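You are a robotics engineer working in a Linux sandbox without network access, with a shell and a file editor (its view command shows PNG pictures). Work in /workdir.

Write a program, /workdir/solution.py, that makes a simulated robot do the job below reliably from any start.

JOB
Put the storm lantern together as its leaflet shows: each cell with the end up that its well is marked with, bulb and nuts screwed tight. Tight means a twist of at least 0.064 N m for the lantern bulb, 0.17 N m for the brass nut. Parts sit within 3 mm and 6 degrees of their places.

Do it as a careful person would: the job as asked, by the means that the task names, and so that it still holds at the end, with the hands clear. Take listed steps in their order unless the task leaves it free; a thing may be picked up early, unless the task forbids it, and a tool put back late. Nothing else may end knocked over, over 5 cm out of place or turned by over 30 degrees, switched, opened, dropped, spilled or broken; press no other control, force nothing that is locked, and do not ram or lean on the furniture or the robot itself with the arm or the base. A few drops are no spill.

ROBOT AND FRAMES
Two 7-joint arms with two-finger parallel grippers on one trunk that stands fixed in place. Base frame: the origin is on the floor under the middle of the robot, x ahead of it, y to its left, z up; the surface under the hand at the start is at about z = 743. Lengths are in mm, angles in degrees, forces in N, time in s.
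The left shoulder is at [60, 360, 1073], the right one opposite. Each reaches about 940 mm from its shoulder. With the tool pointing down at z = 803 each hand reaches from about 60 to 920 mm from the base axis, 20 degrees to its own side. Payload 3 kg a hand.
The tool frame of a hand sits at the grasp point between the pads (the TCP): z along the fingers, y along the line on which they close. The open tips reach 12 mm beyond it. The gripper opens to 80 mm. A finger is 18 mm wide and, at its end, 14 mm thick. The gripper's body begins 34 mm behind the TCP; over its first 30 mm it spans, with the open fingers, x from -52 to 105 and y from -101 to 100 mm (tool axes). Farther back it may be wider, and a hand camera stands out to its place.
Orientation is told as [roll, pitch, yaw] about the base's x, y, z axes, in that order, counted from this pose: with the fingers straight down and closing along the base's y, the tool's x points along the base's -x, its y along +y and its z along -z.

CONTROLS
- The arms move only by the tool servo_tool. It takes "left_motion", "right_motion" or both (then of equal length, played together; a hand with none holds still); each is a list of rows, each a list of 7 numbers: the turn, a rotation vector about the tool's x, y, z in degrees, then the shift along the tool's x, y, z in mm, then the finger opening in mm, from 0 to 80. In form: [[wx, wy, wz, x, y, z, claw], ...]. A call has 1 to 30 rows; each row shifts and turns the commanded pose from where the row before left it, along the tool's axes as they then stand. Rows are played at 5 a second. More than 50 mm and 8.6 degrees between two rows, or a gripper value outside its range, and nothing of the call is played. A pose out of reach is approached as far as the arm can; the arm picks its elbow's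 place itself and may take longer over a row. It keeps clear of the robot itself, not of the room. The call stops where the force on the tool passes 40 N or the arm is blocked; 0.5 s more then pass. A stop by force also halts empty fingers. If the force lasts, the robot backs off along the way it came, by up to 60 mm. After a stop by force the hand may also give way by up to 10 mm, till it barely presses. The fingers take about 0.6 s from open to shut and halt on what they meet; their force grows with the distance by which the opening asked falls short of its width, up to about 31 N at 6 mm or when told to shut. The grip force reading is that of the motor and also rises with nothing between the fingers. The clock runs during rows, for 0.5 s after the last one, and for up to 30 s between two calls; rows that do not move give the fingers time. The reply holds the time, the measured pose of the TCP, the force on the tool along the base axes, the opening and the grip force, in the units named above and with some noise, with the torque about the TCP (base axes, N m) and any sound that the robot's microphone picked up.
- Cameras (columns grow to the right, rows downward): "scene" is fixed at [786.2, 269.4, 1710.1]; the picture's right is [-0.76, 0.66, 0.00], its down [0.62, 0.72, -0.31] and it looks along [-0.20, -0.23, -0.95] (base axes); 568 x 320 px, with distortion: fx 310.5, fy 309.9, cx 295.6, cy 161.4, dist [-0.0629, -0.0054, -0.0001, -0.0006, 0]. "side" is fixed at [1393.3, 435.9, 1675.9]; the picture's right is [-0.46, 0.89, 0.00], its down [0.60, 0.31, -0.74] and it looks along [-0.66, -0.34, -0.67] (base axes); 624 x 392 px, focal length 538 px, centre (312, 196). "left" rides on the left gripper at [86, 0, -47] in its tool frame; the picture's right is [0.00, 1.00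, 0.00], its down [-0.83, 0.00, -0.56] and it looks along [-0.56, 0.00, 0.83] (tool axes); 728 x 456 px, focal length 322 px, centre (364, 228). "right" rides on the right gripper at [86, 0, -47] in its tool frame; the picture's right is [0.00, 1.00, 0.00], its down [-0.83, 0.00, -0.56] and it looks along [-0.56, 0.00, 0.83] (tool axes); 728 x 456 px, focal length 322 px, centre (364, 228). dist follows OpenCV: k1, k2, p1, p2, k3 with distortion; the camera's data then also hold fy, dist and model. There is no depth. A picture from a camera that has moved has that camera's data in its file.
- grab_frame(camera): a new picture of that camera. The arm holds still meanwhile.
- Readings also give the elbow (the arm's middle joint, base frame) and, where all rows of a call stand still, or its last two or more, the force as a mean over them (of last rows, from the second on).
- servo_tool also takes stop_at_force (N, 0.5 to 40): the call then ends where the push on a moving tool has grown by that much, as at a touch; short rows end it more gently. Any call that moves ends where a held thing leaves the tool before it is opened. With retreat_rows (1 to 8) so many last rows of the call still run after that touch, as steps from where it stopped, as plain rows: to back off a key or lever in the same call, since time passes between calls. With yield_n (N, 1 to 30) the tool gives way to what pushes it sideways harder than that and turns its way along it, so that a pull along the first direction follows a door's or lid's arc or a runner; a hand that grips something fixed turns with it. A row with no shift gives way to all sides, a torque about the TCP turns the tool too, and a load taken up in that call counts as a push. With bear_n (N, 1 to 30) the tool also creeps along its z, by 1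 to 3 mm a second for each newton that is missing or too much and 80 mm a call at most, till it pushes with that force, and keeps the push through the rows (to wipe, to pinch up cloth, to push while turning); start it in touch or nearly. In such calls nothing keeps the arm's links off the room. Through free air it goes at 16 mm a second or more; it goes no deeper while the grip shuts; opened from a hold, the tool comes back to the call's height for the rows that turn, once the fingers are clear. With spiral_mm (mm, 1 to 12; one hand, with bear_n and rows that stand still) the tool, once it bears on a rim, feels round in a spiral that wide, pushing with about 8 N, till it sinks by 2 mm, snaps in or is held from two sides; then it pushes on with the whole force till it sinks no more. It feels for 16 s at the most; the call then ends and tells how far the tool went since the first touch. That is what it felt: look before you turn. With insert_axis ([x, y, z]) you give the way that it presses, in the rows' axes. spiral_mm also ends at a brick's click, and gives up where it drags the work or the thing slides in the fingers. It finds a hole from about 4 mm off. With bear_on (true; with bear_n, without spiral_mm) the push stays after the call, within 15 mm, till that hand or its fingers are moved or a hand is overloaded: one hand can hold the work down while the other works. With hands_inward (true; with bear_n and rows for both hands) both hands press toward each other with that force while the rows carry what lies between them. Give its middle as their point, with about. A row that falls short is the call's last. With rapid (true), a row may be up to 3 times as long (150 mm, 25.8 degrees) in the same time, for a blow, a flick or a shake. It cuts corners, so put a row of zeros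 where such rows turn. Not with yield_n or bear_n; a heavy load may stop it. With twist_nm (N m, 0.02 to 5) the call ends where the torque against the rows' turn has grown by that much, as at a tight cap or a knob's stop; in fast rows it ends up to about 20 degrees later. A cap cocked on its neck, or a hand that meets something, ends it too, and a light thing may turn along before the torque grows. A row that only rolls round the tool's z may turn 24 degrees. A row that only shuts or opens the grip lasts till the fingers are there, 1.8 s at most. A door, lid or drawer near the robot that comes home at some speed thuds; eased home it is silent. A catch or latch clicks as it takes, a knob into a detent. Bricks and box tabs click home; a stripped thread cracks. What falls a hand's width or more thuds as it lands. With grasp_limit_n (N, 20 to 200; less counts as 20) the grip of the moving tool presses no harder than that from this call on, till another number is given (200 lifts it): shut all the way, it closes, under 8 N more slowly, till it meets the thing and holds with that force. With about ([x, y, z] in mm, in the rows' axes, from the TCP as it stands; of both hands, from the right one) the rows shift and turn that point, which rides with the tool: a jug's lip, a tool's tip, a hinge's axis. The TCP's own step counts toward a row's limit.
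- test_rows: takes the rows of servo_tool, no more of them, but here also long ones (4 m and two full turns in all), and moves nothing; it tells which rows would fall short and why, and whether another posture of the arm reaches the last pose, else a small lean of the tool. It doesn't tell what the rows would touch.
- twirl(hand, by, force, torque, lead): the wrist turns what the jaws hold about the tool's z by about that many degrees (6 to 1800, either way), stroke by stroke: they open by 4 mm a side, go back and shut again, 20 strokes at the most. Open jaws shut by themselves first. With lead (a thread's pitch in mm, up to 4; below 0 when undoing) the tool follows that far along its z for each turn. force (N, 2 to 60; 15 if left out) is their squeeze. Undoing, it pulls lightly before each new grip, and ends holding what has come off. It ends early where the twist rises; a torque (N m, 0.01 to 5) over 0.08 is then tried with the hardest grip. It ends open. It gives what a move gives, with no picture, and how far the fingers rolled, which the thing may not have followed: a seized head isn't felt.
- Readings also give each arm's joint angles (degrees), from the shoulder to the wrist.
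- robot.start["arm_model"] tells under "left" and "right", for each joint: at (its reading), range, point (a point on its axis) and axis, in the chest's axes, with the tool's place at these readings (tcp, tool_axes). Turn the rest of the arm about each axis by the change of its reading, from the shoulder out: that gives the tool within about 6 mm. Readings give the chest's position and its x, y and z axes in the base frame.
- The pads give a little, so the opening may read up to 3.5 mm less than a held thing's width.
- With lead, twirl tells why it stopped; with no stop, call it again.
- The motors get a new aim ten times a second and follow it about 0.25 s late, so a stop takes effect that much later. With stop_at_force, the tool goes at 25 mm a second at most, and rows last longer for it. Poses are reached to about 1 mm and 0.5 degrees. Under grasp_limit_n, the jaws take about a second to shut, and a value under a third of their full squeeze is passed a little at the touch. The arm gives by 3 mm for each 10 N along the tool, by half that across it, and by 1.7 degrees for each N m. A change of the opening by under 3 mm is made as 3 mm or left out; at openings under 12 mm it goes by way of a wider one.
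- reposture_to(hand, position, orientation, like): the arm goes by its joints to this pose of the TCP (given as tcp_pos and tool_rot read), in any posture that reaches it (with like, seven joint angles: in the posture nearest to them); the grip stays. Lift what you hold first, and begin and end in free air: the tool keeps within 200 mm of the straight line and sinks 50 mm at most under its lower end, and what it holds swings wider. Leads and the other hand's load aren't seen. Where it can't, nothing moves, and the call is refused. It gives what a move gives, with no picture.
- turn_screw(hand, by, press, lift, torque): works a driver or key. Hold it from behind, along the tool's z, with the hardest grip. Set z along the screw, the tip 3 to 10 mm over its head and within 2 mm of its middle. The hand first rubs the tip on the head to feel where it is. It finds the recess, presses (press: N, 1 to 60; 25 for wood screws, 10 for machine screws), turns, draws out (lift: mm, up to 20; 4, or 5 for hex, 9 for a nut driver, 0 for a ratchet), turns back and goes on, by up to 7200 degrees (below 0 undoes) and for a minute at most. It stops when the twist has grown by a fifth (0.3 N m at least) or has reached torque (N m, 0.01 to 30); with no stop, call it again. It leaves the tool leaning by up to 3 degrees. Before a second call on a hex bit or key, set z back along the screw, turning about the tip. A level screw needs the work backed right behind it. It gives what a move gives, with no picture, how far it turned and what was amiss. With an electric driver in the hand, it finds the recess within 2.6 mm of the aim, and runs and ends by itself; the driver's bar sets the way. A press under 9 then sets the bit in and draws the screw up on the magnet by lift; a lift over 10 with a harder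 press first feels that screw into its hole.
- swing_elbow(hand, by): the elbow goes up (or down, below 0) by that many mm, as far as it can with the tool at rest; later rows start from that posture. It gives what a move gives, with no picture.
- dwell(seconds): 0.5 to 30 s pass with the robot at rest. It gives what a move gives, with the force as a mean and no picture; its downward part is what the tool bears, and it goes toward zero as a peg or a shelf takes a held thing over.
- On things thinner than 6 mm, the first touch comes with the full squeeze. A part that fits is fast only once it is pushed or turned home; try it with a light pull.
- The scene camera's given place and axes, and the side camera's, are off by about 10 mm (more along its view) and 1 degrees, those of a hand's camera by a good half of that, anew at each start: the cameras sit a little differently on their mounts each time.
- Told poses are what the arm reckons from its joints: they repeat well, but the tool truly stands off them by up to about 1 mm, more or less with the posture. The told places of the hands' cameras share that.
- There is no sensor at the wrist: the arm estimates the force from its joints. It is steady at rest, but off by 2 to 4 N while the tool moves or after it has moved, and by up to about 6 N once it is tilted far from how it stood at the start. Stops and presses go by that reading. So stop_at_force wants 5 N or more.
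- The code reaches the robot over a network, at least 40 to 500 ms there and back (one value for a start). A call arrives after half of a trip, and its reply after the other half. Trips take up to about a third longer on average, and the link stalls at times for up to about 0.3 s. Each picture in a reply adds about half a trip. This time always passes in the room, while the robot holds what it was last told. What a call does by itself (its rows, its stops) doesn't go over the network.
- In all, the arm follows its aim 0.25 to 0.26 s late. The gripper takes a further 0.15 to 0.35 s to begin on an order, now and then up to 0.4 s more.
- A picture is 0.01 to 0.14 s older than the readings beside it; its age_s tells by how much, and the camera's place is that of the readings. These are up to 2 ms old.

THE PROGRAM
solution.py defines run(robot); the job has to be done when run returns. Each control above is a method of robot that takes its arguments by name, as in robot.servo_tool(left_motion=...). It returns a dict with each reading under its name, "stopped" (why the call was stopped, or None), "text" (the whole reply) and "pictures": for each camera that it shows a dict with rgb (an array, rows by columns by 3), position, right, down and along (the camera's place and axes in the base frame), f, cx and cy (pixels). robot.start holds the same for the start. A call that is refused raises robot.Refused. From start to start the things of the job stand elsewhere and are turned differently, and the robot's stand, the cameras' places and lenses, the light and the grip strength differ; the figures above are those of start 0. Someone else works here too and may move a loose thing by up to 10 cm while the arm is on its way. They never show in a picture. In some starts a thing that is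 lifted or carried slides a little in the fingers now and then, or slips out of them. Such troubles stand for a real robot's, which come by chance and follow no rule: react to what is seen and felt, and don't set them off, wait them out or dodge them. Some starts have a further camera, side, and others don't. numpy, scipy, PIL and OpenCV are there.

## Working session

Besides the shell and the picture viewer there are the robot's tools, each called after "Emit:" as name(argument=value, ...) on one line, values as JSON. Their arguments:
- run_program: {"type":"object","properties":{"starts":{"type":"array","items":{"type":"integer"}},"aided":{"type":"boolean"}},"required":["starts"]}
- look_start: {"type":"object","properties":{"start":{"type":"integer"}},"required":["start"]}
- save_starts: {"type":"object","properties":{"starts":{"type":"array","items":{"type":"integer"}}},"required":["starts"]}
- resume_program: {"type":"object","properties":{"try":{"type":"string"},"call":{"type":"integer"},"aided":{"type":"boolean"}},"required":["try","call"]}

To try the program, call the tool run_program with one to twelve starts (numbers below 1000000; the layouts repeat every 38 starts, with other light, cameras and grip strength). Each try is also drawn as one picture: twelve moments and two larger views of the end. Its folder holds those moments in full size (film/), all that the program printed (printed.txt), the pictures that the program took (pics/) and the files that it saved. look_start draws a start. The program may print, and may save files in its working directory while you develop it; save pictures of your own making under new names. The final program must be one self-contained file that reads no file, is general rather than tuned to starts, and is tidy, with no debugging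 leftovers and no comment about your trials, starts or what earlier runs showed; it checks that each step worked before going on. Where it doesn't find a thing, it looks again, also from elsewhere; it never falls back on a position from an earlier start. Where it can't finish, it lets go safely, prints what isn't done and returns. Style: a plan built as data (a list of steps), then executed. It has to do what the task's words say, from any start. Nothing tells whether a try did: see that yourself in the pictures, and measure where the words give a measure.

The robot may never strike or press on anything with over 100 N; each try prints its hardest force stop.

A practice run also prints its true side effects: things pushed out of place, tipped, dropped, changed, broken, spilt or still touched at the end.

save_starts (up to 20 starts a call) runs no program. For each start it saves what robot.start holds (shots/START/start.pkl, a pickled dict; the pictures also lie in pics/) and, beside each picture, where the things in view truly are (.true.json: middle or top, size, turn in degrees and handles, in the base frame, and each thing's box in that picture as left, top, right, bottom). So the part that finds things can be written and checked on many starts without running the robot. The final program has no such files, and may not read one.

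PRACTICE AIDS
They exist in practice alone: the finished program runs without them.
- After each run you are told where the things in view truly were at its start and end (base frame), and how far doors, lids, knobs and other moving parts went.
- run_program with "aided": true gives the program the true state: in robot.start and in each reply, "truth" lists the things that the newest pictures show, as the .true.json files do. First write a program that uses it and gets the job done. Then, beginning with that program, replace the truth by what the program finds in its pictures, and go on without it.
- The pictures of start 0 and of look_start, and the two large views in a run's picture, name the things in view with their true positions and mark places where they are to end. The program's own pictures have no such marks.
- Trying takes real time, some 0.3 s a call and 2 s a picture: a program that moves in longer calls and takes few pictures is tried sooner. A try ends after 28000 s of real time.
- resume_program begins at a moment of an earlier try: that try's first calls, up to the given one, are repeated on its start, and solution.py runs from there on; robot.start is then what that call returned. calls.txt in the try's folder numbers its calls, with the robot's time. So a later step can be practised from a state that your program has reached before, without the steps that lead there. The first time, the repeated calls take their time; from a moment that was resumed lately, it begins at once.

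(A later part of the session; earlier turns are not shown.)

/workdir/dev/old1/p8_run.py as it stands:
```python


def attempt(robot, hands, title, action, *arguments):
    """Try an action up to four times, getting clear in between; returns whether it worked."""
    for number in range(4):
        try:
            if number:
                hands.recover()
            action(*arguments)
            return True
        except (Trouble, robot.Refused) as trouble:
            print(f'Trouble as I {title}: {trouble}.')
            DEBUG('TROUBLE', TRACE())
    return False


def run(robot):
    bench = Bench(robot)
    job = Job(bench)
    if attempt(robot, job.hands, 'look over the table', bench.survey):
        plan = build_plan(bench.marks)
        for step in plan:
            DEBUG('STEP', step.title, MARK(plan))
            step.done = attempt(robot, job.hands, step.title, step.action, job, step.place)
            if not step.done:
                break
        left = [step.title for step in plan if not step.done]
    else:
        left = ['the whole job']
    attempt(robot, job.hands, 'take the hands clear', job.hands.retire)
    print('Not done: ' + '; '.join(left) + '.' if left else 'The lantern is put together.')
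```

```bash
cd /workdir/dev; cat p0_head.py p1_geom.py p2_parts.py p3_arm.py
```

```text
"""Assemble the storm lantern as its leaflet shows.

Lengths are in mm and angles in degrees. A pose is a 4 x 4 matrix; a part's own frame
lies in the middle of its underside, with z up and x along the line of the rods.
"""
from dataclasses import dataclass
from functools import lru_cache, partial
from itertools import product

import cv2
import numpy as np
from scipy.spatial import ConvexHull, cKDTree
from scipy.spatial.transform import Rotation


# ---------------------------------------------------------------- geometry

X, Y, Z = np.eye(3)
inverse = np.linalg.inv


def unit(v):
    v = np.asarray(v, float)
    return v / np.maximum(np.linalg.norm(v, axis=-1, keepdims=True), 1e-9)


def shift(*offset):
    pose = np.eye(4)
    pose[:3, 3] = np.hstack(offset)
    return pose


def turn(rotation_vector):
    pose = np.eye(4)
    pose[:3, :3] = cv2.Rodrigues(np.radians(np.asarray(rotation_vector, float)))[0]
    return pose


def apply(pose, points):
    return np.asarray(points, float) @ pose[:3, :3].T + pose[:3, 3]


def turn_between(a, b):
    """Rotation vector, in the axes of a, that turns a into b."""
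    return Rotation.from_matrix(a[:3, :3].T @ b[:3, :3]).as_rotvec(degrees=True)


def distance(a, b):
    return float(np.linalg.norm(a[:3, 3] - b[:3, 3]))


def bearing(v):
    return float(np.degrees(np.arctan2(v[1], v[0])))


def heading(angle):
    return np.array([np.cos(np.radians(angle)), np.sin(np.radians(angle)), 0.0])


def angle_between(u, v):
    return float(np.degrees(np.arccos(np.clip(unit(u) @ unit(v), -1, 1))))


def wrap(angle, period=360):
    return (angle + period / 2) % period - period / 2


def moved(pose, offset):
    """The pose shifted along the base axes."""
    return shift(offset) @ pose


def at_height(pose, z):
    return moved(pose, (z - pose[2, 3]) * Z)


def upright(pose, z):
    """The pose, stood level at a height."""
    return shift(pose[:2, 3], z) @ turn(bearing(pose[:3, 0]) * Z)


def spun_like(pose, like):
    """The pose, spun about its own z so that its y axis comes as near as it can to that of `like`."""
    return pose @ turn((bearing(like[:3, 1] @ pose[:3, :3]) - 90) * Z)


def downward(yaw, lean=0.0, toward=None):
    """Tool pointing down with its camera facing `yaw`; the fingers lean to `toward`."""
    axis = -heading((yaw if toward is None else toward) + 90)
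    return turn(lean * axis) @ turn(yaw * Z) @ turn(180 * Y)

def ears(bottom, top):
    return [body for side in (1, -1) for body in (
        Body([(7.5, bottom), (7.5, top)], sharp=[1], at=(side * 53.5, 0), core=(10, 1.4)),
        Body([(3.3, bottom), (3.3, top)], sharp=[1], at=(side * ROD_X, 0), hollow=True))]


TABLE = 743.0
ROD_X, ROD_TOP, WELL_XY, DECK = 62.0, 172.0, 23.0, 48.0
CORNERS = ((1, 1), (-1, 1), (-1, -1), (1, -1))
BASE = Shape(
    Body([(18.3, 1), (18.3, DECK)], sharp=[1], core=(31.6, 31.6)),
    *[Body([(16.95, 8), (16.95, DECK)], sharp=[1], at=np.multiply(c, WELL_XY), hollow=True) for c in CORNERS],
    *[Body([(2.8, 23), (2.8, 150), (2.95, 151), (2.95, 170.4), (2, ROD_TOP)], sharp=[4], at=(x, 0))
      for x in (ROD_X, -ROD_X)],
    *[Body([(1, 0), (1, 20)], at=(x, 0), core=(9, 8), outlined=False) for x in (60, -60)])
LID = Shape(
    Body([(18.3, 0), (18.3, 25.4)], sharp=[1], core=(31.5, 31.5)), *ears(0, 7.7),
    Body([(25.2, 25.4), (25.2, 29.5)], sharp=[0]), Body([(23.7, 25.4), (23.7, 29.5)], sharp=[0, 1], hollow=True),
    Body([(13.1, 25.4), (13.1, 43.9)], sharp=[0, 1]), Body([(7.2, 30), (7.2, 43.9)], sharp=[1], hollow=True))
HOOD = Shape(
    Body([(49.9, 6), (49.9, 11), (15, 24)]), *ears(6.5, 10.7),
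    Body([(4, 24), (4, 54)], core=(14, 0.1), outlined=False))
CELL = Shape(Body([(13.6, 0), (15.6, 0.01), (16.2, 0.6), (16.2, 41.2), (16.2, 59.4), (15.6, 60), (12.9, 60.01)],
                  sharp=[0, 3, 6]))
CONE = Shape(
    Body([(21.4, 0), (22, 4.4), (22, 8.6), (16.4, 17.2)], sharp=[3]),
    Body([(13.4, 0.8), (13.4, 17.2)], sharp=[0, 1], hollow=True))
GLOBE = Shape(
    Body([(29.25, 0), (29.25, 76)], sharp=[1]), Body([(26.8, 0), (26.8, 76)], sharp=[0, 1], hollow=True), clear=True)
BULB = Shape(Body([(6.6, 0), (6.6, 12), (10.8, 12.01), (15.1, 16.2), (15.1, 42.2), (12.1, 51), (6.2, 56.1), (1, 57.5)],
                  sharp=[0, 1, 2]))
NUT = Shape(
    Body([(7.7, 0), (7.7, 6.2), (12.1, 6.21), (12.1, 15), (11.2, 16.1)]),
    Body([(2.8, 0), (2.8, 16.1)], sharp=[1], hollow=True))
STAND = Shape(Body([(12, 0), (12, 16)], sharp=[1]), Body([(7.5, 0), (7.5, 16)], sharp=[1], hollow=True))


# Colour tests take the logarithms of red : green, blue : green, and green : the green of the table nearby.

def green(red, blue, light):
    return red < -0.13


def yellow(red, blue, light):
    return (blue < -0.42) & (red > -0.05) & (light > -1)


def navy(red, blue, light):
    return (blue > -0.05) & (red < 0.03)


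def white(red, blue, light):
    return (light > 0.1) & (np.abs(red) < 0.15) & (blue > -0.22)


def shade(red, blue, light):
    return (light < -0.3) & (red > -0.15)


def plain(red, blue, light):
    return (np.abs(light) < 0.45) & (red > -0.15) & (blue > -0.45)


def circle(radius, height):
    return np.array([radius * heading(angle) + height * Z for angle in range(0, 360, 30)])


def hold_at(height, pitch, roll=0.0, twist=0.0):
    """A part's pose in the tool frame: gripped at a height on its axis, the tool pitched away from that axis."""
    return inverse(shift(0, 0, height) @ turn(roll * Z) @ turn((180 + pitch) * Y) @ turn(twist * Z))


def holds(width, *grips, rolls=range(0, 360, 15), twist=0):
    """(hold, width between the pads) for each (height, pitch) and each roll about the part's axis."""
    return [(hold_at(height, signed, roll, twist), width)
            for height, pitch in grips for roll in rolls for signed in sorted({pitch, -pitch % 360})]


@dataclass(eq=False)
class Kind:
    """What a sort of part looks like, how it may rest, and where it can be gripped."""
    name: str
    shape: Shape
    count: int
    colours: list
    holds: list
    tilts: tuple = (0,)         # of its axis at rest on the table; the usual one first
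    round: bool = True
    tippy: bool = False
    least_score: float = 0.45

    def resting(self, tilt):
        """Its pose on a table at the origin."""
        pose = turn(tilt * Y) @ shift(0, 0, -self.shape.height / 2)
        return moved(pose, -apply(pose, self.shape.cloud)[:, 2].min() * Z)


KINDS = {kind.name: kind for kind in (
    Kind('base', BASE, 1, [(green, circle(46, DECK + 0.1))],
         holds(36, (DECK - 2, 0), rolls=(45, 135, 225, 315)), round=False),
    Kind('battery lid', LID, 1, [(green, circle(40, 25.5)), (white, circle(10, 44))],
         holds(26.2, (45.5, 0), (47, 15), (48, 30), (48, 42), rolls=range(0, 360, 5)), round=False),
    Kind('hood', HOOD, 1, [(green, circle(40, 15))],
         holds(8, (48, 0), (48, 15), (48, 30), (48, 42), rolls=(0, 180))
         + holds(36, (42, 15), (42, 30), (42, 42), rolls=(90, 270)), round=False),
    Kind('globe', GLOBE, 1, [],
         holds(58.5, (68, 0), (66, 15), (64, 30), (62, 42), (20, 90), (8, 180)), tilts=(0, 90), least_score=0.3),
    Kind('cell', CELL, 4, [(yellow, circle(14.5, 60.1)), (yellow, circle(16.3, 45)), (navy, circle(16.3, 22))],
         holds(32.4, (55, 0), (52, 15), (50, 30), (49, 42), (47, 55), (44, 90), (16, 90), (5, 180))
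         + holds(61, (30.5, 90), twist=90), tilts=(0, 90, 180), tippy=True),
    Kind('bulb', BULB, 1, [(white, circle(15.2, 35)), (white, circle(12.3, 51))],
         holds(30.2, (47, 0), (21, 90), (21, 105), (21, 120), (21, 75))
         + holds(57.5, (28.7, 90), twist=90) + holds(57.5, (28.7, 90), twist=-90), tilts=(90,), tippy=True),
    Kind('reflector cone', CONE, 1, [(shade, circle(7, 1)), (plain, circle(19.5, 13))],
         holds(44, (13.5, 0), (15, 15), (16, 30), (16, 42), (3, 180)), tilts=(0, 180), least_score=0.35),
    Kind('brass nut', NUT, 2, [(yellow, circle(7.5, 16.2)), (yellow, circle(12.2, 11))],
         holds(24.2, (18, 0), (16, 15), (16, 30), (16, 42), (11, 90), (4, 180)), tilts=(0, 40, 75, 180), tippy=True),
    Kind('bulb stand', STAND, 1, [(white, circle(9.8, 16.1)), (shade, circle(3, 8))], holds=[], least_score=0.62))}


@dataclass(eq=False)
class Part:
    kind: Kind
    pose: np.ndarray
    placed: bool = False
    score: float = 0.0          # how well the last pictures showed it
    sights: int = 0             # how many pictures those were

    @property
    def thing(self):
        return self.kind.shape, self.pose

    @property
    def cloud(self):
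        return apply(self.pose, self.kind.shape.cloud)

    @property
    def middle(self):
        return apply(self.pose, (0, 0, min(self.kind.shape.height, 76) / 2))

    def overlaps(self, other):
        if np.linalg.norm(self.middle - other.middle) > 160:
            return False
        gaps = cKDTree(other.cloud[:, :2]).query(self.cloud[::3, :2])[0]
        return np.mean(gaps < 3) > 0.3

# ---------------------------------------------------------------- arms

OPEN = 80.0
FINGER_REACH = 12.0
FLIP = np.diag([-1.0, 1.0, -1.0])       # the tool's axes where its told angles are zero
DRAWN_IN = (-35, 0, 118, 0, 97)         # second to sixth joint, with the hand high and near the shoulder
HAND_BOXES = [((-21, -102, -112), (21, 102, -34)),    # body
              ((-52, -16, -83), (-21, 16, -46)),      # box on its back
              ((21, -5, -100), (80, 5, -72)),         # camera stalk
              ((75, -13, -83), (111, 13, -47)),       # camera
              ((-26, -60, -112), (26, 60, -72)),      # shoulder of the body
              ((-32, -32, -112), (32, 32, -88))]      # flange


def told_angles(tool):
    """Roll, pitch and yaw of a tool pose."""
    axes = tool[:3, :3] @ FLIP
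    yaw = bearing(axes[:, 0])
    rest = turn(-yaw * Z)[:3, :3] @ axes
    return [bearing((rest[1, 1], -rest[1, 2])), bearing((rest[0, 0], -rest[2, 0])), yaw]


def finger_boxes(opening):
    boxes = []
    for side in (1, -1):
        for half_x, inner, outer, back, front in ((9, 0, 14.5, -8, FINGER_REACH), (10.5, 8, 26, -34, -8)):
            ys = sorted([side * (opening / 2 + inner), side * (opening / 2 + outer)])
            boxes.append(((-half_x, ys[0], back), (half_x, ys[1], front)))
    return boxes


def hand_gap(tool, boxes, points):
    """Least distance, up to 40 mm, from the hand's boxes and its wrist to any of the points."""
    local = apply(inverse(tool), points)
    low, high = np.array(HAND_BOXES + boxes, float).transpose(1, 0, 2)
    local = local[(local[:, 2] < high[:, 2].max() + 40) & (np.abs(local[:, :2]) < 150).all(axis=1)]
    if not len(local):
        return 40.0
    outside = np.maximum(np.maximum(low[:, None] - local, local - high[:, None]), 0)
    gap = np.sqrt(np.einsum('bij,bij->bi', outside, outside).min())
    wrist = np.hypot(np.maximum(np.hypot(local[:, 0], local[:, 1]) - 45, 0), np.maximum(local[:, 2] + 110, 0))
    return float(min(gap, wrist.min(), 40.0))


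def box_corners(box, margin=0.0):
    ends = np.add(box, [[-margin], [margin]])
    return np.array([(x, y, z) for x in ends[:, 0] for y in ends[:, 1] for z in ends[:, 2]])


def hand_corners(tool, boxes):
    return apply(tool, np.concatenate([box_corners(box) for box in HAND_BOXES + boxes]))


def wrist_underside(tool):
    ball = unit([-Z] + [heading(angle) - 0.6 * Z for angle in range(0, 360, 45)])
    return np.concatenate(apply(tool, [(0, 0, -170), (0, 0, -245)])[:, None] + 62 * ball)


@lru_cache
def hand_shape(opening):
    return Shape(*[Body([(0.5, low[2]), (0.5, high[2])], at=np.add(low, high)[:2] / 2,
                        core=np.subtract(high, low)[:2] / 2) for low, high in HAND_BOXES + finger_boxes(opening)])


def segment_gap(a, b, points):
    along = np.clip((points - a) @ (b - a) / ((b - a) @ (b - a)), 0, 1)
    return float(np.linalg.norm(points - a - along[:, None] * (b - a), axis=1).min())


class Trouble(Exception):
    """A step did not work out; the message says what was seen or felt."""


class Arm:
    """One arm: its kinematics, its moves and its camera."""

    def __init__(self, robot, side):
        self.robot, self.side = robot, side
        model = robot.start['arm_model'][side]
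        chest = np.eye(4)
        chest[:3, :3] = np.array(robot.start['chest axes']).T
        chest[:3, 3] = robot.start['chest position']
        self.rest_joints = np.array(model['at'], float)
        self.limits = np.array(model['range'], float)
        self.points = apply(chest, model['point'])
        self.axes = unit(np.array(model['axis']) @ chest[:3, :3].T)
        self.rest_tool = shift(apply(chest, model['tcp']))
        self.rest_tool[:3, :3] = Rotation.from_matrix(chest[:3, :3] @ np.array(model['tool_axes']).T).as_matrix()
        self.roll_sign = np.sign(self.axes[6] @ self.rest_tool[:3, 2])
        self.shoulder = self.points[0]
        self.mount_error = np.zeros(6)
        self.opening = OPEN
        self.held = None        # the part in the fingers
        self.hold = None        # its pose in the tool frame
        self.held_width = 0.0
        self.take(robot.start)
        self.aim = self.tool

    # -- readings

    def take(self, reply):
        self.reply = reply
        self.tool = shift(reply[self.side + '_tcp_pos'])
        angles = Rotation.from_euler('xyz', reply[self.side + '_tool_rot'], degrees=True)
        self.tool[:3, :3] = angles.as_matrix() @ FLIP
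        self.joints = np.array(reply[self.side + '_joint angles'], float)
        self.width = reply[self.side + '_grip_width']
        self.force = np.array(reply[self.side + '_contact_force'], float)
        self.torque = np.array(reply[self.side + '_wrist_torque'], float)
        if self.held:
            self.held.pose = self.tool @ self.hold

    def boxes(self):
        """The fingers, and what they hold, as boxes in the tool frame."""
        if not self.held:
            return finger_boxes(self.opening)
        cloud = apply(self.hold, self.held.kind.shape.cloud)
        return finger_boxes(self.width) + [(cloud.min(axis=0), cloud.max(axis=0))]

    def look(self):
        picture = self.robot.grab_frame(camera=self.side)['pictures'][self.side]
        return View(self, picture)

    # -- kinematics

    def forward(self, joints):
        chain, points, axes = np.eye(4), [], []
        for point, axis, angle in zip(self.points, self.axes, joints - self.rest_joints):
            points.append(chain[:3, :3] @ point + chain[:3, 3])
            axes.append(chain[:3, :3] @ axis)
            joint = turn(axis * angle)
            joint[:3, 3] = point - joint[:3, :3] @ point
            chain = chain @ joint
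        return chain @ self.rest_tool, np.array(points), np.array(axes)

    def posture(self, tool):
        """Joint angles that reach the pose with the elbow up and room to spare, or None."""
        if np.linalg.norm(tool[:3, 3] - 207 * tool[:3, 2] - self.shoulder) > 805:
            return None
        first = self.axes[0][2] * bearing(tool[:3, 3] - 207 * tool[:3, 2] - self.shoulder)
        joints = np.array([first, 15, 0, 110, 0, 60, 0.0])
        joints[6] = self.roll_sign * bearing((inverse(self.forward(joints)[0]) @ tool)[:3, 0])
        for _ in range(30):
            now, points, axes = self.forward(joints)
            error = np.r_[(tool[:3, 3] - now[:3, 3]) / 300, now[:3, :3] @ np.radians(turn_between(now, tool))]
            if np.linalg.norm(error) < 0.002:
                break
            jacobian = np.r_[np.cross(axes, now[:3, 3] - points).T / 300, axes.T]
            jacobian[:, 2] = 0
            step = np.degrees(jacobian.T @ np.linalg.solve(jacobian @ jacobian.T + 1e-3 * np.eye(6), error))
            joints = joints + step * min(1, 30 / np.abs(step).max())
            joints[3] = max(joints[3], 31)
        else:
            return None
        middle = self.limits[6].mean()
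        joints[6] = middle + wrap(joints[6] - middle)
        return joints if self.joint_room(joints) > 2 else None

    def joint_room(self, joints):
        return float(np.minimum(joints - self.limits[:, 0], self.limits[:, 1] - joints).min())

    def roll_room(self, joints):
        """How far the wrist can still roll clockwise."""
        return float(np.max(self.roll_sign * (self.limits[6] - joints[6])))

    def link_gap(self, joints, points):
        """Least distance from the forearm and the wrist to any of the points."""
        tool, at, _ = self.forward(joints)
        wrist_end = tool[:3, 3] - 207 * tool[:3, 2]
        return min(segment_gap(at[3], at[4], points) - 65, segment_gap(at[4], wrist_end, points) - 58)

    def drawn_in(self, joints, share):
        """The posture with the hand drawn in and up by that share, facing the same way."""
        return joints + share * (np.r_[joints[0], DRAWN_IN, joints[6]] - joints)

    # -- moves

    def rows(self, way, step, swing):
        rows, pose = [], self.aim
        for goal in way:
            rotation, offset = turn_between(pose, goal).round(4), (goal[:3, 3] - pose[:3, 3]).round(4)
            pace = swing if rotation[:2].any() or offset.any() else 2.6 * swing
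            count = max(1, int(np.ceil(max(np.linalg.norm(offset) / step, np.linalg.norm(rotation) / pace))))
            for _ in range(count):
                along = pose[:3, :3].T @ offset / count
                rows.append([float(v) for v in (*rotation / count, *along, self.opening)])
                pose = pose @ shift(along) @ turn(rotation / count)
        return rows

    def play(self, rows, **options):
        """Send rows; returns why they were stopped, or None."""
        for first in range(0, len(rows), 30):
            self.take(self.robot.servo_tool(**{self.side + '_motion': rows[first:first + 30]}, **options))
            if self.reply['stopped']:
                break
        return self.reply['stopped']

    def at(self, pose):
        return distance(self.tool, pose) < 0.9 and np.linalg.norm(turn_between(self.tool, pose)) < 0.7

    def follow(self, way, step=30.0, swing=8.0, **options):
        """Go through the poses in straight lines; returns why it was stopped, or None."""
        stopped = self.play(self.rows(way, step, swing) + [[0.0] * 6 + [self.opening]], **options)
        self.aim = way[-1] if self.at(way[-1]) and not stopped else self.tool
        return stopped

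    def move(self, *way, step=30.0, **options):
        """A move that has to arrive."""
        for _ in range(3):
            stopped = self.follow(way, step, **options)
            if stopped:
                raise Trouble(f'the {self.side} arm {stopped}')
            if self.at(way[-1]):
                return
            way = way[-1:]
        DEBUG('short', self.side, (way[-1] - self.tool)[:3, 3], turn_between(self.tool, way[-1]), self.joints, self.posture(way[-1]), self.reply['text'].split('chest axes')[1][50:])
        if distance(self.tool, way[-1]) > 3:
            raise Trouble(f'the {self.side} arm falls short of its goal')

    def creep(self, *way):
        """A slow move among things, which ends at a touch."""
        self.move(*way, step=5.0, stop_at_force=9)

    def hop(self, joints, goal, splits=2):
        """One move by the joints; if the robot finds no way, it is made in halves."""
        try:
            self.take(self.robot.reposture_to(hand=self.side, position=goal[:3, 3].tolist(),
                                              orientation=told_angles(goal), like=joints.tolist()))
        except self.robot.Refused:
            DEBUG('refused', self.joints, joints)
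            if not splits:
                raise
            halfway = (self.joints + joints) / 2
            self.hop(halfway, self.forward(halfway)[0], splits - 1)
            self.hop(joints, goal, splits - 1)
        self.aim = self.tool
        if self.reply['stopped']:
            raise Trouble(f"the {self.side} arm {self.reply['stopped']}")

    def swing(self, postures, goal):
        """Go through the postures by the joints, in hops short enough to stay near straight, and end at the pose."""
        hops = []
        for a, b in zip(postures, postures[1:]):
            if np.abs(b - a).max() > 0.5:
                trace = [self.forward(joints)[0] for joints in np.linspace(a, b, 7)]
                count = int(max(sum(map(distance, trace, trace[1:])) / 480, np.abs(b - a).max() / 160)) + 1
                hops += list(np.linspace(a, b, count + 1)[1:])
        for joints in hops[:-1]:
            self.hop(joints, self.forward(joints)[0])
        self.hop(postures[-1], goal)

    def grip(self, opening):
        self.opening = float(np.clip(opening, 0, OPEN))
        self.play([[0.0] * 6 + [self.opening]])
```

```bash
cd /workdir/dev; cat p4_bench.py p8_run.py
```

```text
# ---------------------------------------------------------------- the bench

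SURVEY_SPOTS = [(330, 130), (560, 130), (790, 130), (790, -60), (560, -60), (330, -60), (480, -230), (760, -230)]
TABLE_MIDDLE = (580, -40)
SURROUNDINGS = (30, 210, 280, 300), (0, 285, 285, 380)      # so far beyond the parts, things may stand so high
GAZE = unit((-0.56, 0.0, 0.83))
HIGH = TABLE + ROD_TOP + 22     # what is carried above this clears the rods
LOOKOUT = 105.0                 # from a grasp back to where the part is looked at first


def ring(middle):
    return [middle + 45 * heading(angle) for angle in (0, 120, 240)]


def sag(poses):
    """How far a way dips under the lower of its ends."""
    return min(poses[0][2, 3], poses[-1][2, 3]) - min(pose[2, 3] for pose in poses)


class Bench:
    """What is known of the things on the table, and how to get about among them."""

    def __init__(self, robot):
        self.robot = robot
        self.arms = [Arm(robot, 'left'), Arm(robot, 'right')]
        self.base = None
        self.lantern_lost = False
        self.least_match = 0.4  # share of the lantern's lines that a picture has to show
        self.parts = []
        self.border = ConvexHull(np.multiply(CORNERS, (290, 135)) + TABLE_MIDDLE).equations
        self.marks = []
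        self.bumps = []         # tool poses at which a hand met something unforeseen

    def other(self, arm):
        return self.arms[1 - self.arms.index(arm)]

    def standing(self, *but):
        """The base and the parts that are not in a hand."""
        skipped = [*but, *(arm.held for arm in self.arms)]
        return [part for part in [self.base, *self.parts] if part and part not in skipped]

    def obstacles(self, *but):
        return np.concatenate([part.cloud for part in self.standing(*but)] + [np.zeros((1, 3))])

    def lantern(self):
        return [part for part in self.standing() if part.placed]

    def near(self, point, *but):
        return [part.thing for part in self.standing(*but) if np.linalg.norm(part.middle - point) < 250]

    def move_base(self, motion):
        for part in self.lantern():
            part.pose = motion @ part.pose

    # -- room to move

    def overhang(self, tool, boxes):
        """How deep the hand or the wrist reaches into the unknown: a slope that rises round where the parts lie."""
        points = np.concatenate([hand_corners(tool, boxes), wrist_underside(tool)])
        outside = (points[:, :2] @ self.border[:, :2].T + self.border[:, 2]).max(axis=1)
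        return float(max(0, (np.interp(outside, *SURROUNDINGS) + TABLE - points[:, 2]).max()))

    def gap(self, arm, joints, points):
        """Room that the arm has in a posture, from the table and from the points."""
        tool, boxes = arm.forward(joints)[0], arm.boxes()
        return min(hand_corners(tool, boxes)[:, 2].min() - TABLE, hand_gap(tool, boxes, points), arm.link_gap(joints, points))

    def raised(self, arm, tool):
        """The pose, lifted as far as the arm can to bring the hand and its load above the rods and the unknown."""
        need = max(HIGH - hand_corners(tool, arm.boxes())[:, 2].min(), self.overhang(tool, arm.boxes()))
        lifts = [moved(tool, lift * Z) for lift in np.arange(need, 0, -15)]
        return next((pose for pose in lifts if arm.posture(pose) is not None), tool)

    def rise(self, arm):
        top = self.raised(arm, arm.aim)
        stopped = distance(top, arm.aim) > 3 and arm.follow([top])
        if stopped:
            raise Trouble(f'the {arm.side} arm {stopped}')

    def crossing(self, arm, start, end):
        """Postures that lead from start to end, with the hand drawn in as far as it takes to clear everything."""
        other = self.other(arm)
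        points = np.concatenate([self.obstacles()[::2], apply(other.tool, hand_shape(OPEN).cloud[::9])])

        def overhang(joints):
            return self.overhang(arm.forward(joints)[0], arm.boxes())
        room = min(18, self.gap(arm, start, points), self.gap(arm, end, points)) - 2
        depth = max(overhang(start), overhang(end)) + 5
        for share in (0, 0.2, 0.4, 0.7, 1):
            way = [start, arm.drawn_in(start, share), arm.drawn_in(end, share), end]
            legs = [np.linspace(a, b, int(np.linalg.norm((b - a) / (2, 2, 3, 2, 4, 4, 8))) + 2) for a, b in zip(way, way[1:])]
            if (all(self.gap(arm, joints, points) >= room and overhang(joints) <= depth for leg in legs for joints in leg)
                    and all(sag([arm.forward(joints)[0] for joints in leg]) < 35 for leg in legs)):
                return way
        raise Trouble(f'no clear way for the {arm.side} arm')

    def travel(self, arm, goal):
        """Go up, across by the joints, and slowly down to the goal."""
        above = self.raised(arm, goal)
        end = arm.posture(above)
        if end is None:
            raise Trouble(f'the {arm.side} arm cannot reach its goal')
        self.rise(arm)
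        arm.swing(self.crossing(arm, arm.joints, end), above)
        DEBUG('went', arm.side, arm.joints.round().astype(int).tolist(), P(arm.tool), distance(arm.tool, above))
        if above is not goal:
            arm.creep(goal)

    def rest_pose(self, arm):
        return shift(370, np.sign(arm.shoulder[1]) * 400, 1230) @ downward(0)

    def parked(self, arm):
        return distance(arm.tool, self.rest_pose(arm)) < 10

    def park(self, arm):
        if not self.parked(arm):
            self.travel(arm, self.rest_pose(arm))

    def go(self, arm, goal):
        """Travel with the other arm out of the way."""
        self.park(self.other(arm))
        self.travel(arm, goal)

    def go_over(self, arm, goal):
        self.go(arm, self.raised(arm, goal))

    # -- looking

    def viewpoint(self, arm, target, yaw, lean, reach, floor):
        """A pose with the target in the middle of the picture and the whole hand above `floor`, or None."""
        outward = bearing(target - arm.shoulder)
        for extra in (0, 12, 24, 36, 48):
            pose = turn(-extra * heading(outward + 90)) @ downward(yaw, lean)
            pose = moved(pose, target - apply(pose, CAMERA + reach * GAZE))
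            gaze = pose[:3, :3] @ GAZE
            pose = moved(pose, gaze / gaze[2] * max(0, floor - hand_corners(pose, arm.boxes())[:, 2].min()))
            if gaze[2] < -0.5 and arm.posture(pose) is not None and arm.posture(moved(pose, 40 * Z)) is not None:
                return pose
        return None

    def look_down(self, arm, spot, yaw=0.0):
        """A wide picture of the table round a spot, if the arm can take one."""
        pose = self.viewpoint(arm, np.r_[spot[:2], TABLE], yaw, -30, 300, TABLE + 270)
        if pose is None:
            return []
        self.go_over(arm, pose)
        return [arm.look()]

    def look_round(self, middle, spots, yaw):
        """Wide pictures of the spots, taken by the nearer of the free hands where it can."""
        arms = sorted((arm for arm in self.arms if not arm.held), key=lambda arm: np.linalg.norm(arm.shoulder[:2] - middle[:2]))
        spots = np.clip(np.array(spots)[:, :2], np.min(SURVEY_SPOTS, axis=0), np.add(np.max(SURVEY_SPOTS, axis=0), 60))
        return [view for spot in spots for view in self.look_down(arms[0], spot, yaw) or self.look_down(arms[-1], spot, yaw)]

    def set_up_camera(self, arm, views):
        """Look at the base from all round and learn from it how the camera sits."""
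        side, target = np.sign(arm.shoulder[1]), apply(self.base.pose, (0, 0, 57))
        outward, views = bearing(target - arm.shoulder), list(views)
        for stations in (((85, 0, 240), (40, 10, 250), (0, -25, 250), (-45, 0, 330), (-95, 0, 240)),
                         ((-70, -15, 280), (-20, 5, 260), (20, -10, 300), (65, -15, 280))):
            for yaw, lean, reach in stations:
                pose = self.viewpoint(arm, target, outward + side * yaw, lean, reach, TABLE + ROD_TOP + 25)
                if pose is not None:
                    self.go_over(arm, pose)
                    views.append(arm.look())
            pose, agreement = calibrate(arm, self.base.pose, views)
            if agreement > 0.75:
                self.base.pose = pose
                return views
        raise Trouble(f'the {arm.side} camera does not show the base clearly')

    def sweep(self):
        """Wide pictures of the whole table, by camera; sights the base in them."""
        views = {arm: [] for arm in self.arms}
        for yaw in (0, 50):
            for arm, spots in zip(self.arms, (SURVEY_SPOTS[:5], SURVEY_SPOTS[3:])):
                for spot in spots:
                    for view in self.look_down(arm, spot, yaw * np.sign(arm.shoulder[1])):
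                        views[arm].append(view)
                        seen = None if self.base else sight_base(view, spot, 260, np.arange(0, 90, 6))
                        if seen is not None:
                            self.base = Part(KINDS['base'], upright(seen, TABLE), placed=True)
            if self.base:
                return views
        raise Trouble('the base is not in sight')

    def survey(self):
        """Find the base, set up both cameras on it, find the parts and read the marks of the wells."""
        self.base, self.parts = None, []
        wide = self.sweep()
        views = [view for arm in self.arms[::-1] for view in self.set_up_camera(arm, wide[arm])]
        survey, kinds = Survey(views, TABLE_MIDDLE, 440), list(KINDS.values())[1:]
        for kind in kinds:
            self.parts += survey.find(kind, kind.tilts[:1], kind.count, self.standing())
        DEBUG('survey', P(self.base.pose), [(p.kind.name[-4:], round(p.score, 2), p.sights) for p in self.parts])
        self.marks = [self.read_mark(corner, views) for corner in CORNERS]
        for part in [part for part in self.parts if part.sights < 2 or part.score < part.kind.least_score + 0.12]:
            if not self.verify(part, self.standing(part), views):
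                self.parts.remove(part)
        for kind in kinds:
            while kind.holds and sum(part.kind is kind for part in self.parts) < kind.count:
                self.parts.append(self.search(kind, views=views))
        self.border = ConvexHull(self.obstacles()[:-1, :2]).equations
        DEBUG('survey', self.marks, [(p.kind.name[-4:], P(p.pose)) for p in self.parts])

    def read_mark(self, corner, views):
        """+1 or -1: the sign printed beside the well in that corner."""
        spots = np.array([(0, 3), (0, -3), (3, 0), (-3, 0), (4, 4), (-4, -4), (4, -4), (-4, 4)])
        spots = apply(self.base.pose, np.c_[spots + np.multiply(corner, 40), np.full(len(spots), DECK)])
        upright = level = 0.0
        for view in views:
            if np.linalg.norm(view.camera[:3, 3] - spots[0]) < 330 and view.shows(spots, [self.base.thing]).all():
                light = view.sample(view.project(spots))[:, 0]
                light = light - np.median(light[4:])
                upright, level = upright + light[:2].mean(), level + light[2:4].mean()
        return 1 if upright > 0.55 * level else -1

    def sight_lantern(self, views, load=None):
        """Refit the lantern, as far as it is built, to pictures in which the hand may hold a load."""
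        was = self.base.pose
        self.move_base(upright(self.base.pose, TABLE) @ inverse(self.base.pose))
        firm = [part for part in self.lantern() if not part.kind.round]
        for view in views:
            view.blockers = [(load.kind.shape, view.tool @ view.arm.hold)] if load else []
        best, motion = 0.0, None
        for reach in (4, 11):
            change, score = fit([part.thing for part in firm], views, self.base.pose, (0.15, 0.15, 2, 3, 3, 0.7),
                                self.near(self.base.middle, *firm), reach)
            best, motion = (score, change) if score > best + 0.03 else (best, motion)
            if best > 0.55:
                break
        for view in views:
            view.blockers = []
        self.lantern_lost = best < self.least_match
        if self.lantern_lost:
            DEBUG('lantern lost', best)
            raise Trouble('the lantern does not show where it stood')
        self.move_base(motion)
        DEBUG('lantern', (inverse(was) @ self.base.pose)[:3, 3], P(self.base.pose), best, reach)

    def seek_lantern(self):
        """Find the lantern anew by its topmost firm part."""
        middle, firm = self.base.middle, [part for part in self.lantern() if not part.kind.round]
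        top = max(firm, key=lambda part: part.pose[2, 3])
        views = self.look_round(middle, ring(middle), 0)
        views = [view for view in views if view.arm is views[0].arm]
        yaws, fits = bearing(top.pose[:3, 0]) + np.arange(-84, 85, 6), []
        for pose in Survey(views, middle, 200).candidates(top.kind.shape, shift(0, 0, top.pose[2, 3] - TABLE), yaws, 3):
            for spin in (0, 90, -90):
                guess = pose @ turn(spin * Z) @ inverse(top.pose)
                change, score = fit([(part.kind.shape, guess @ part.pose) for part in firm], views,
                                    guess @ self.base.pose, (0.15, 0.15, 5, 5, 5, 1), reach=8)
                fits += [(score, change @ guess)] if guess[0, 0] > 0 else []
        score, motion = max(fits, key=lambda pair: pair[0], default=(0, None))
        DEBUG('seek lantern', score, motion is not None and P(motion @ self.base.pose))
        if score < 0.45:
            raise Trouble('the lantern is not in sight')
        if distance(motion @ self.base.pose, self.base.pose) < 3:
            self.least_match = 0.28
        self.move_base(motion)
        self.lantern_lost = False

    def confirm(self, part, views):
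        """Refit a loose part to new pictures; returns whether they, and the newest of them, show it where it was."""
        was, known = part.pose, self.standing(part)
        if all(rate(part, some, known) > part.kind.least_score for some in [views[-1:], views][:len(views)]):
            return True
        DEBUG('not confirmed', part.kind.name, P(was), P(part.pose), part.score)
        part.pose = was
        return False

    def verify(self, part, known, views):
        """Take new pictures of a part's place, which are added to the views; returns whether it shows in them."""
        closer = self.look_round(part.middle, ring(part.middle)[1:], 15)
        views += closer
        there = bool(closer) and rate(part, closer, known) > part.kind.least_score
        DEBUG('verify', part.kind.name, P(part.pose), part.score, part.sights)
        return there

    def search(self, kind, last=None, views=()):
        """Find a part that is none of the known ones: round its last place, then all over the table."""
        rounds = [(np.array(TABLE_MIDDLE), SURVEY_SPOTS, 440, yaw) for yaw in (25, -25)]
        if last is not None:
            rounds.insert(0, (last, ring(last), 230, 0))
        views, known = list(views), self.standing()
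        for middle, spots, half, yaw in rounds:
            views += self.look_round(middle, spots, yaw)
            for part in Survey(views, middle, half).find(kind, kind.tilts, 2, known):
                DEBUG('search', kind.name, half, P(part.pose), part.score, part.sights)
                if self.verify(part, known, views):
                    return part
        raise Trouble(f'the {kind.name} is not in sight')

    def seek(self, part, views=()):
        """Find a part that is not where it was; it is forgotten if that fails."""
        self.parts.remove(part)
        self.parts.append(self.search(part.kind, part.middle, views))


def attempt(robot, title, action, recover):
    """Try an action up to five times, getting clear in between; returns whether it worked."""
    for number in range(5):
        try:
            if number:
                recover()
            action()
            return True
        except (Trouble, robot.Refused) as trouble:
            print(f'Trouble as I {title}: {trouble}.')
            DEBUG('TROUBLE', TRACE())
    return False


def run(robot):
    bench = Bench(robot)
    job = Job(bench)
    if attempt(robot, 'look over the table', bench.survey, job.recover):
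        plan = build_plan(bench.marks)
        for step in plan:
            DEBUG('STEP', step.title, MARK(plan))
            step.done = attempt(robot, step.title, partial(step.action, job, step.place), partial(job.recover, step.place))
            if not step.done:
                break
        left = [step.title for step in plan if not step.done]
    else:
        left = ['the whole job']
    attempt(robot, 'take the hands clear', job.hands.retire, job.hands.back_off)
    print('Not done: ' + '; '.join(left) + '.' if left else 'The lantern is put together.')
```

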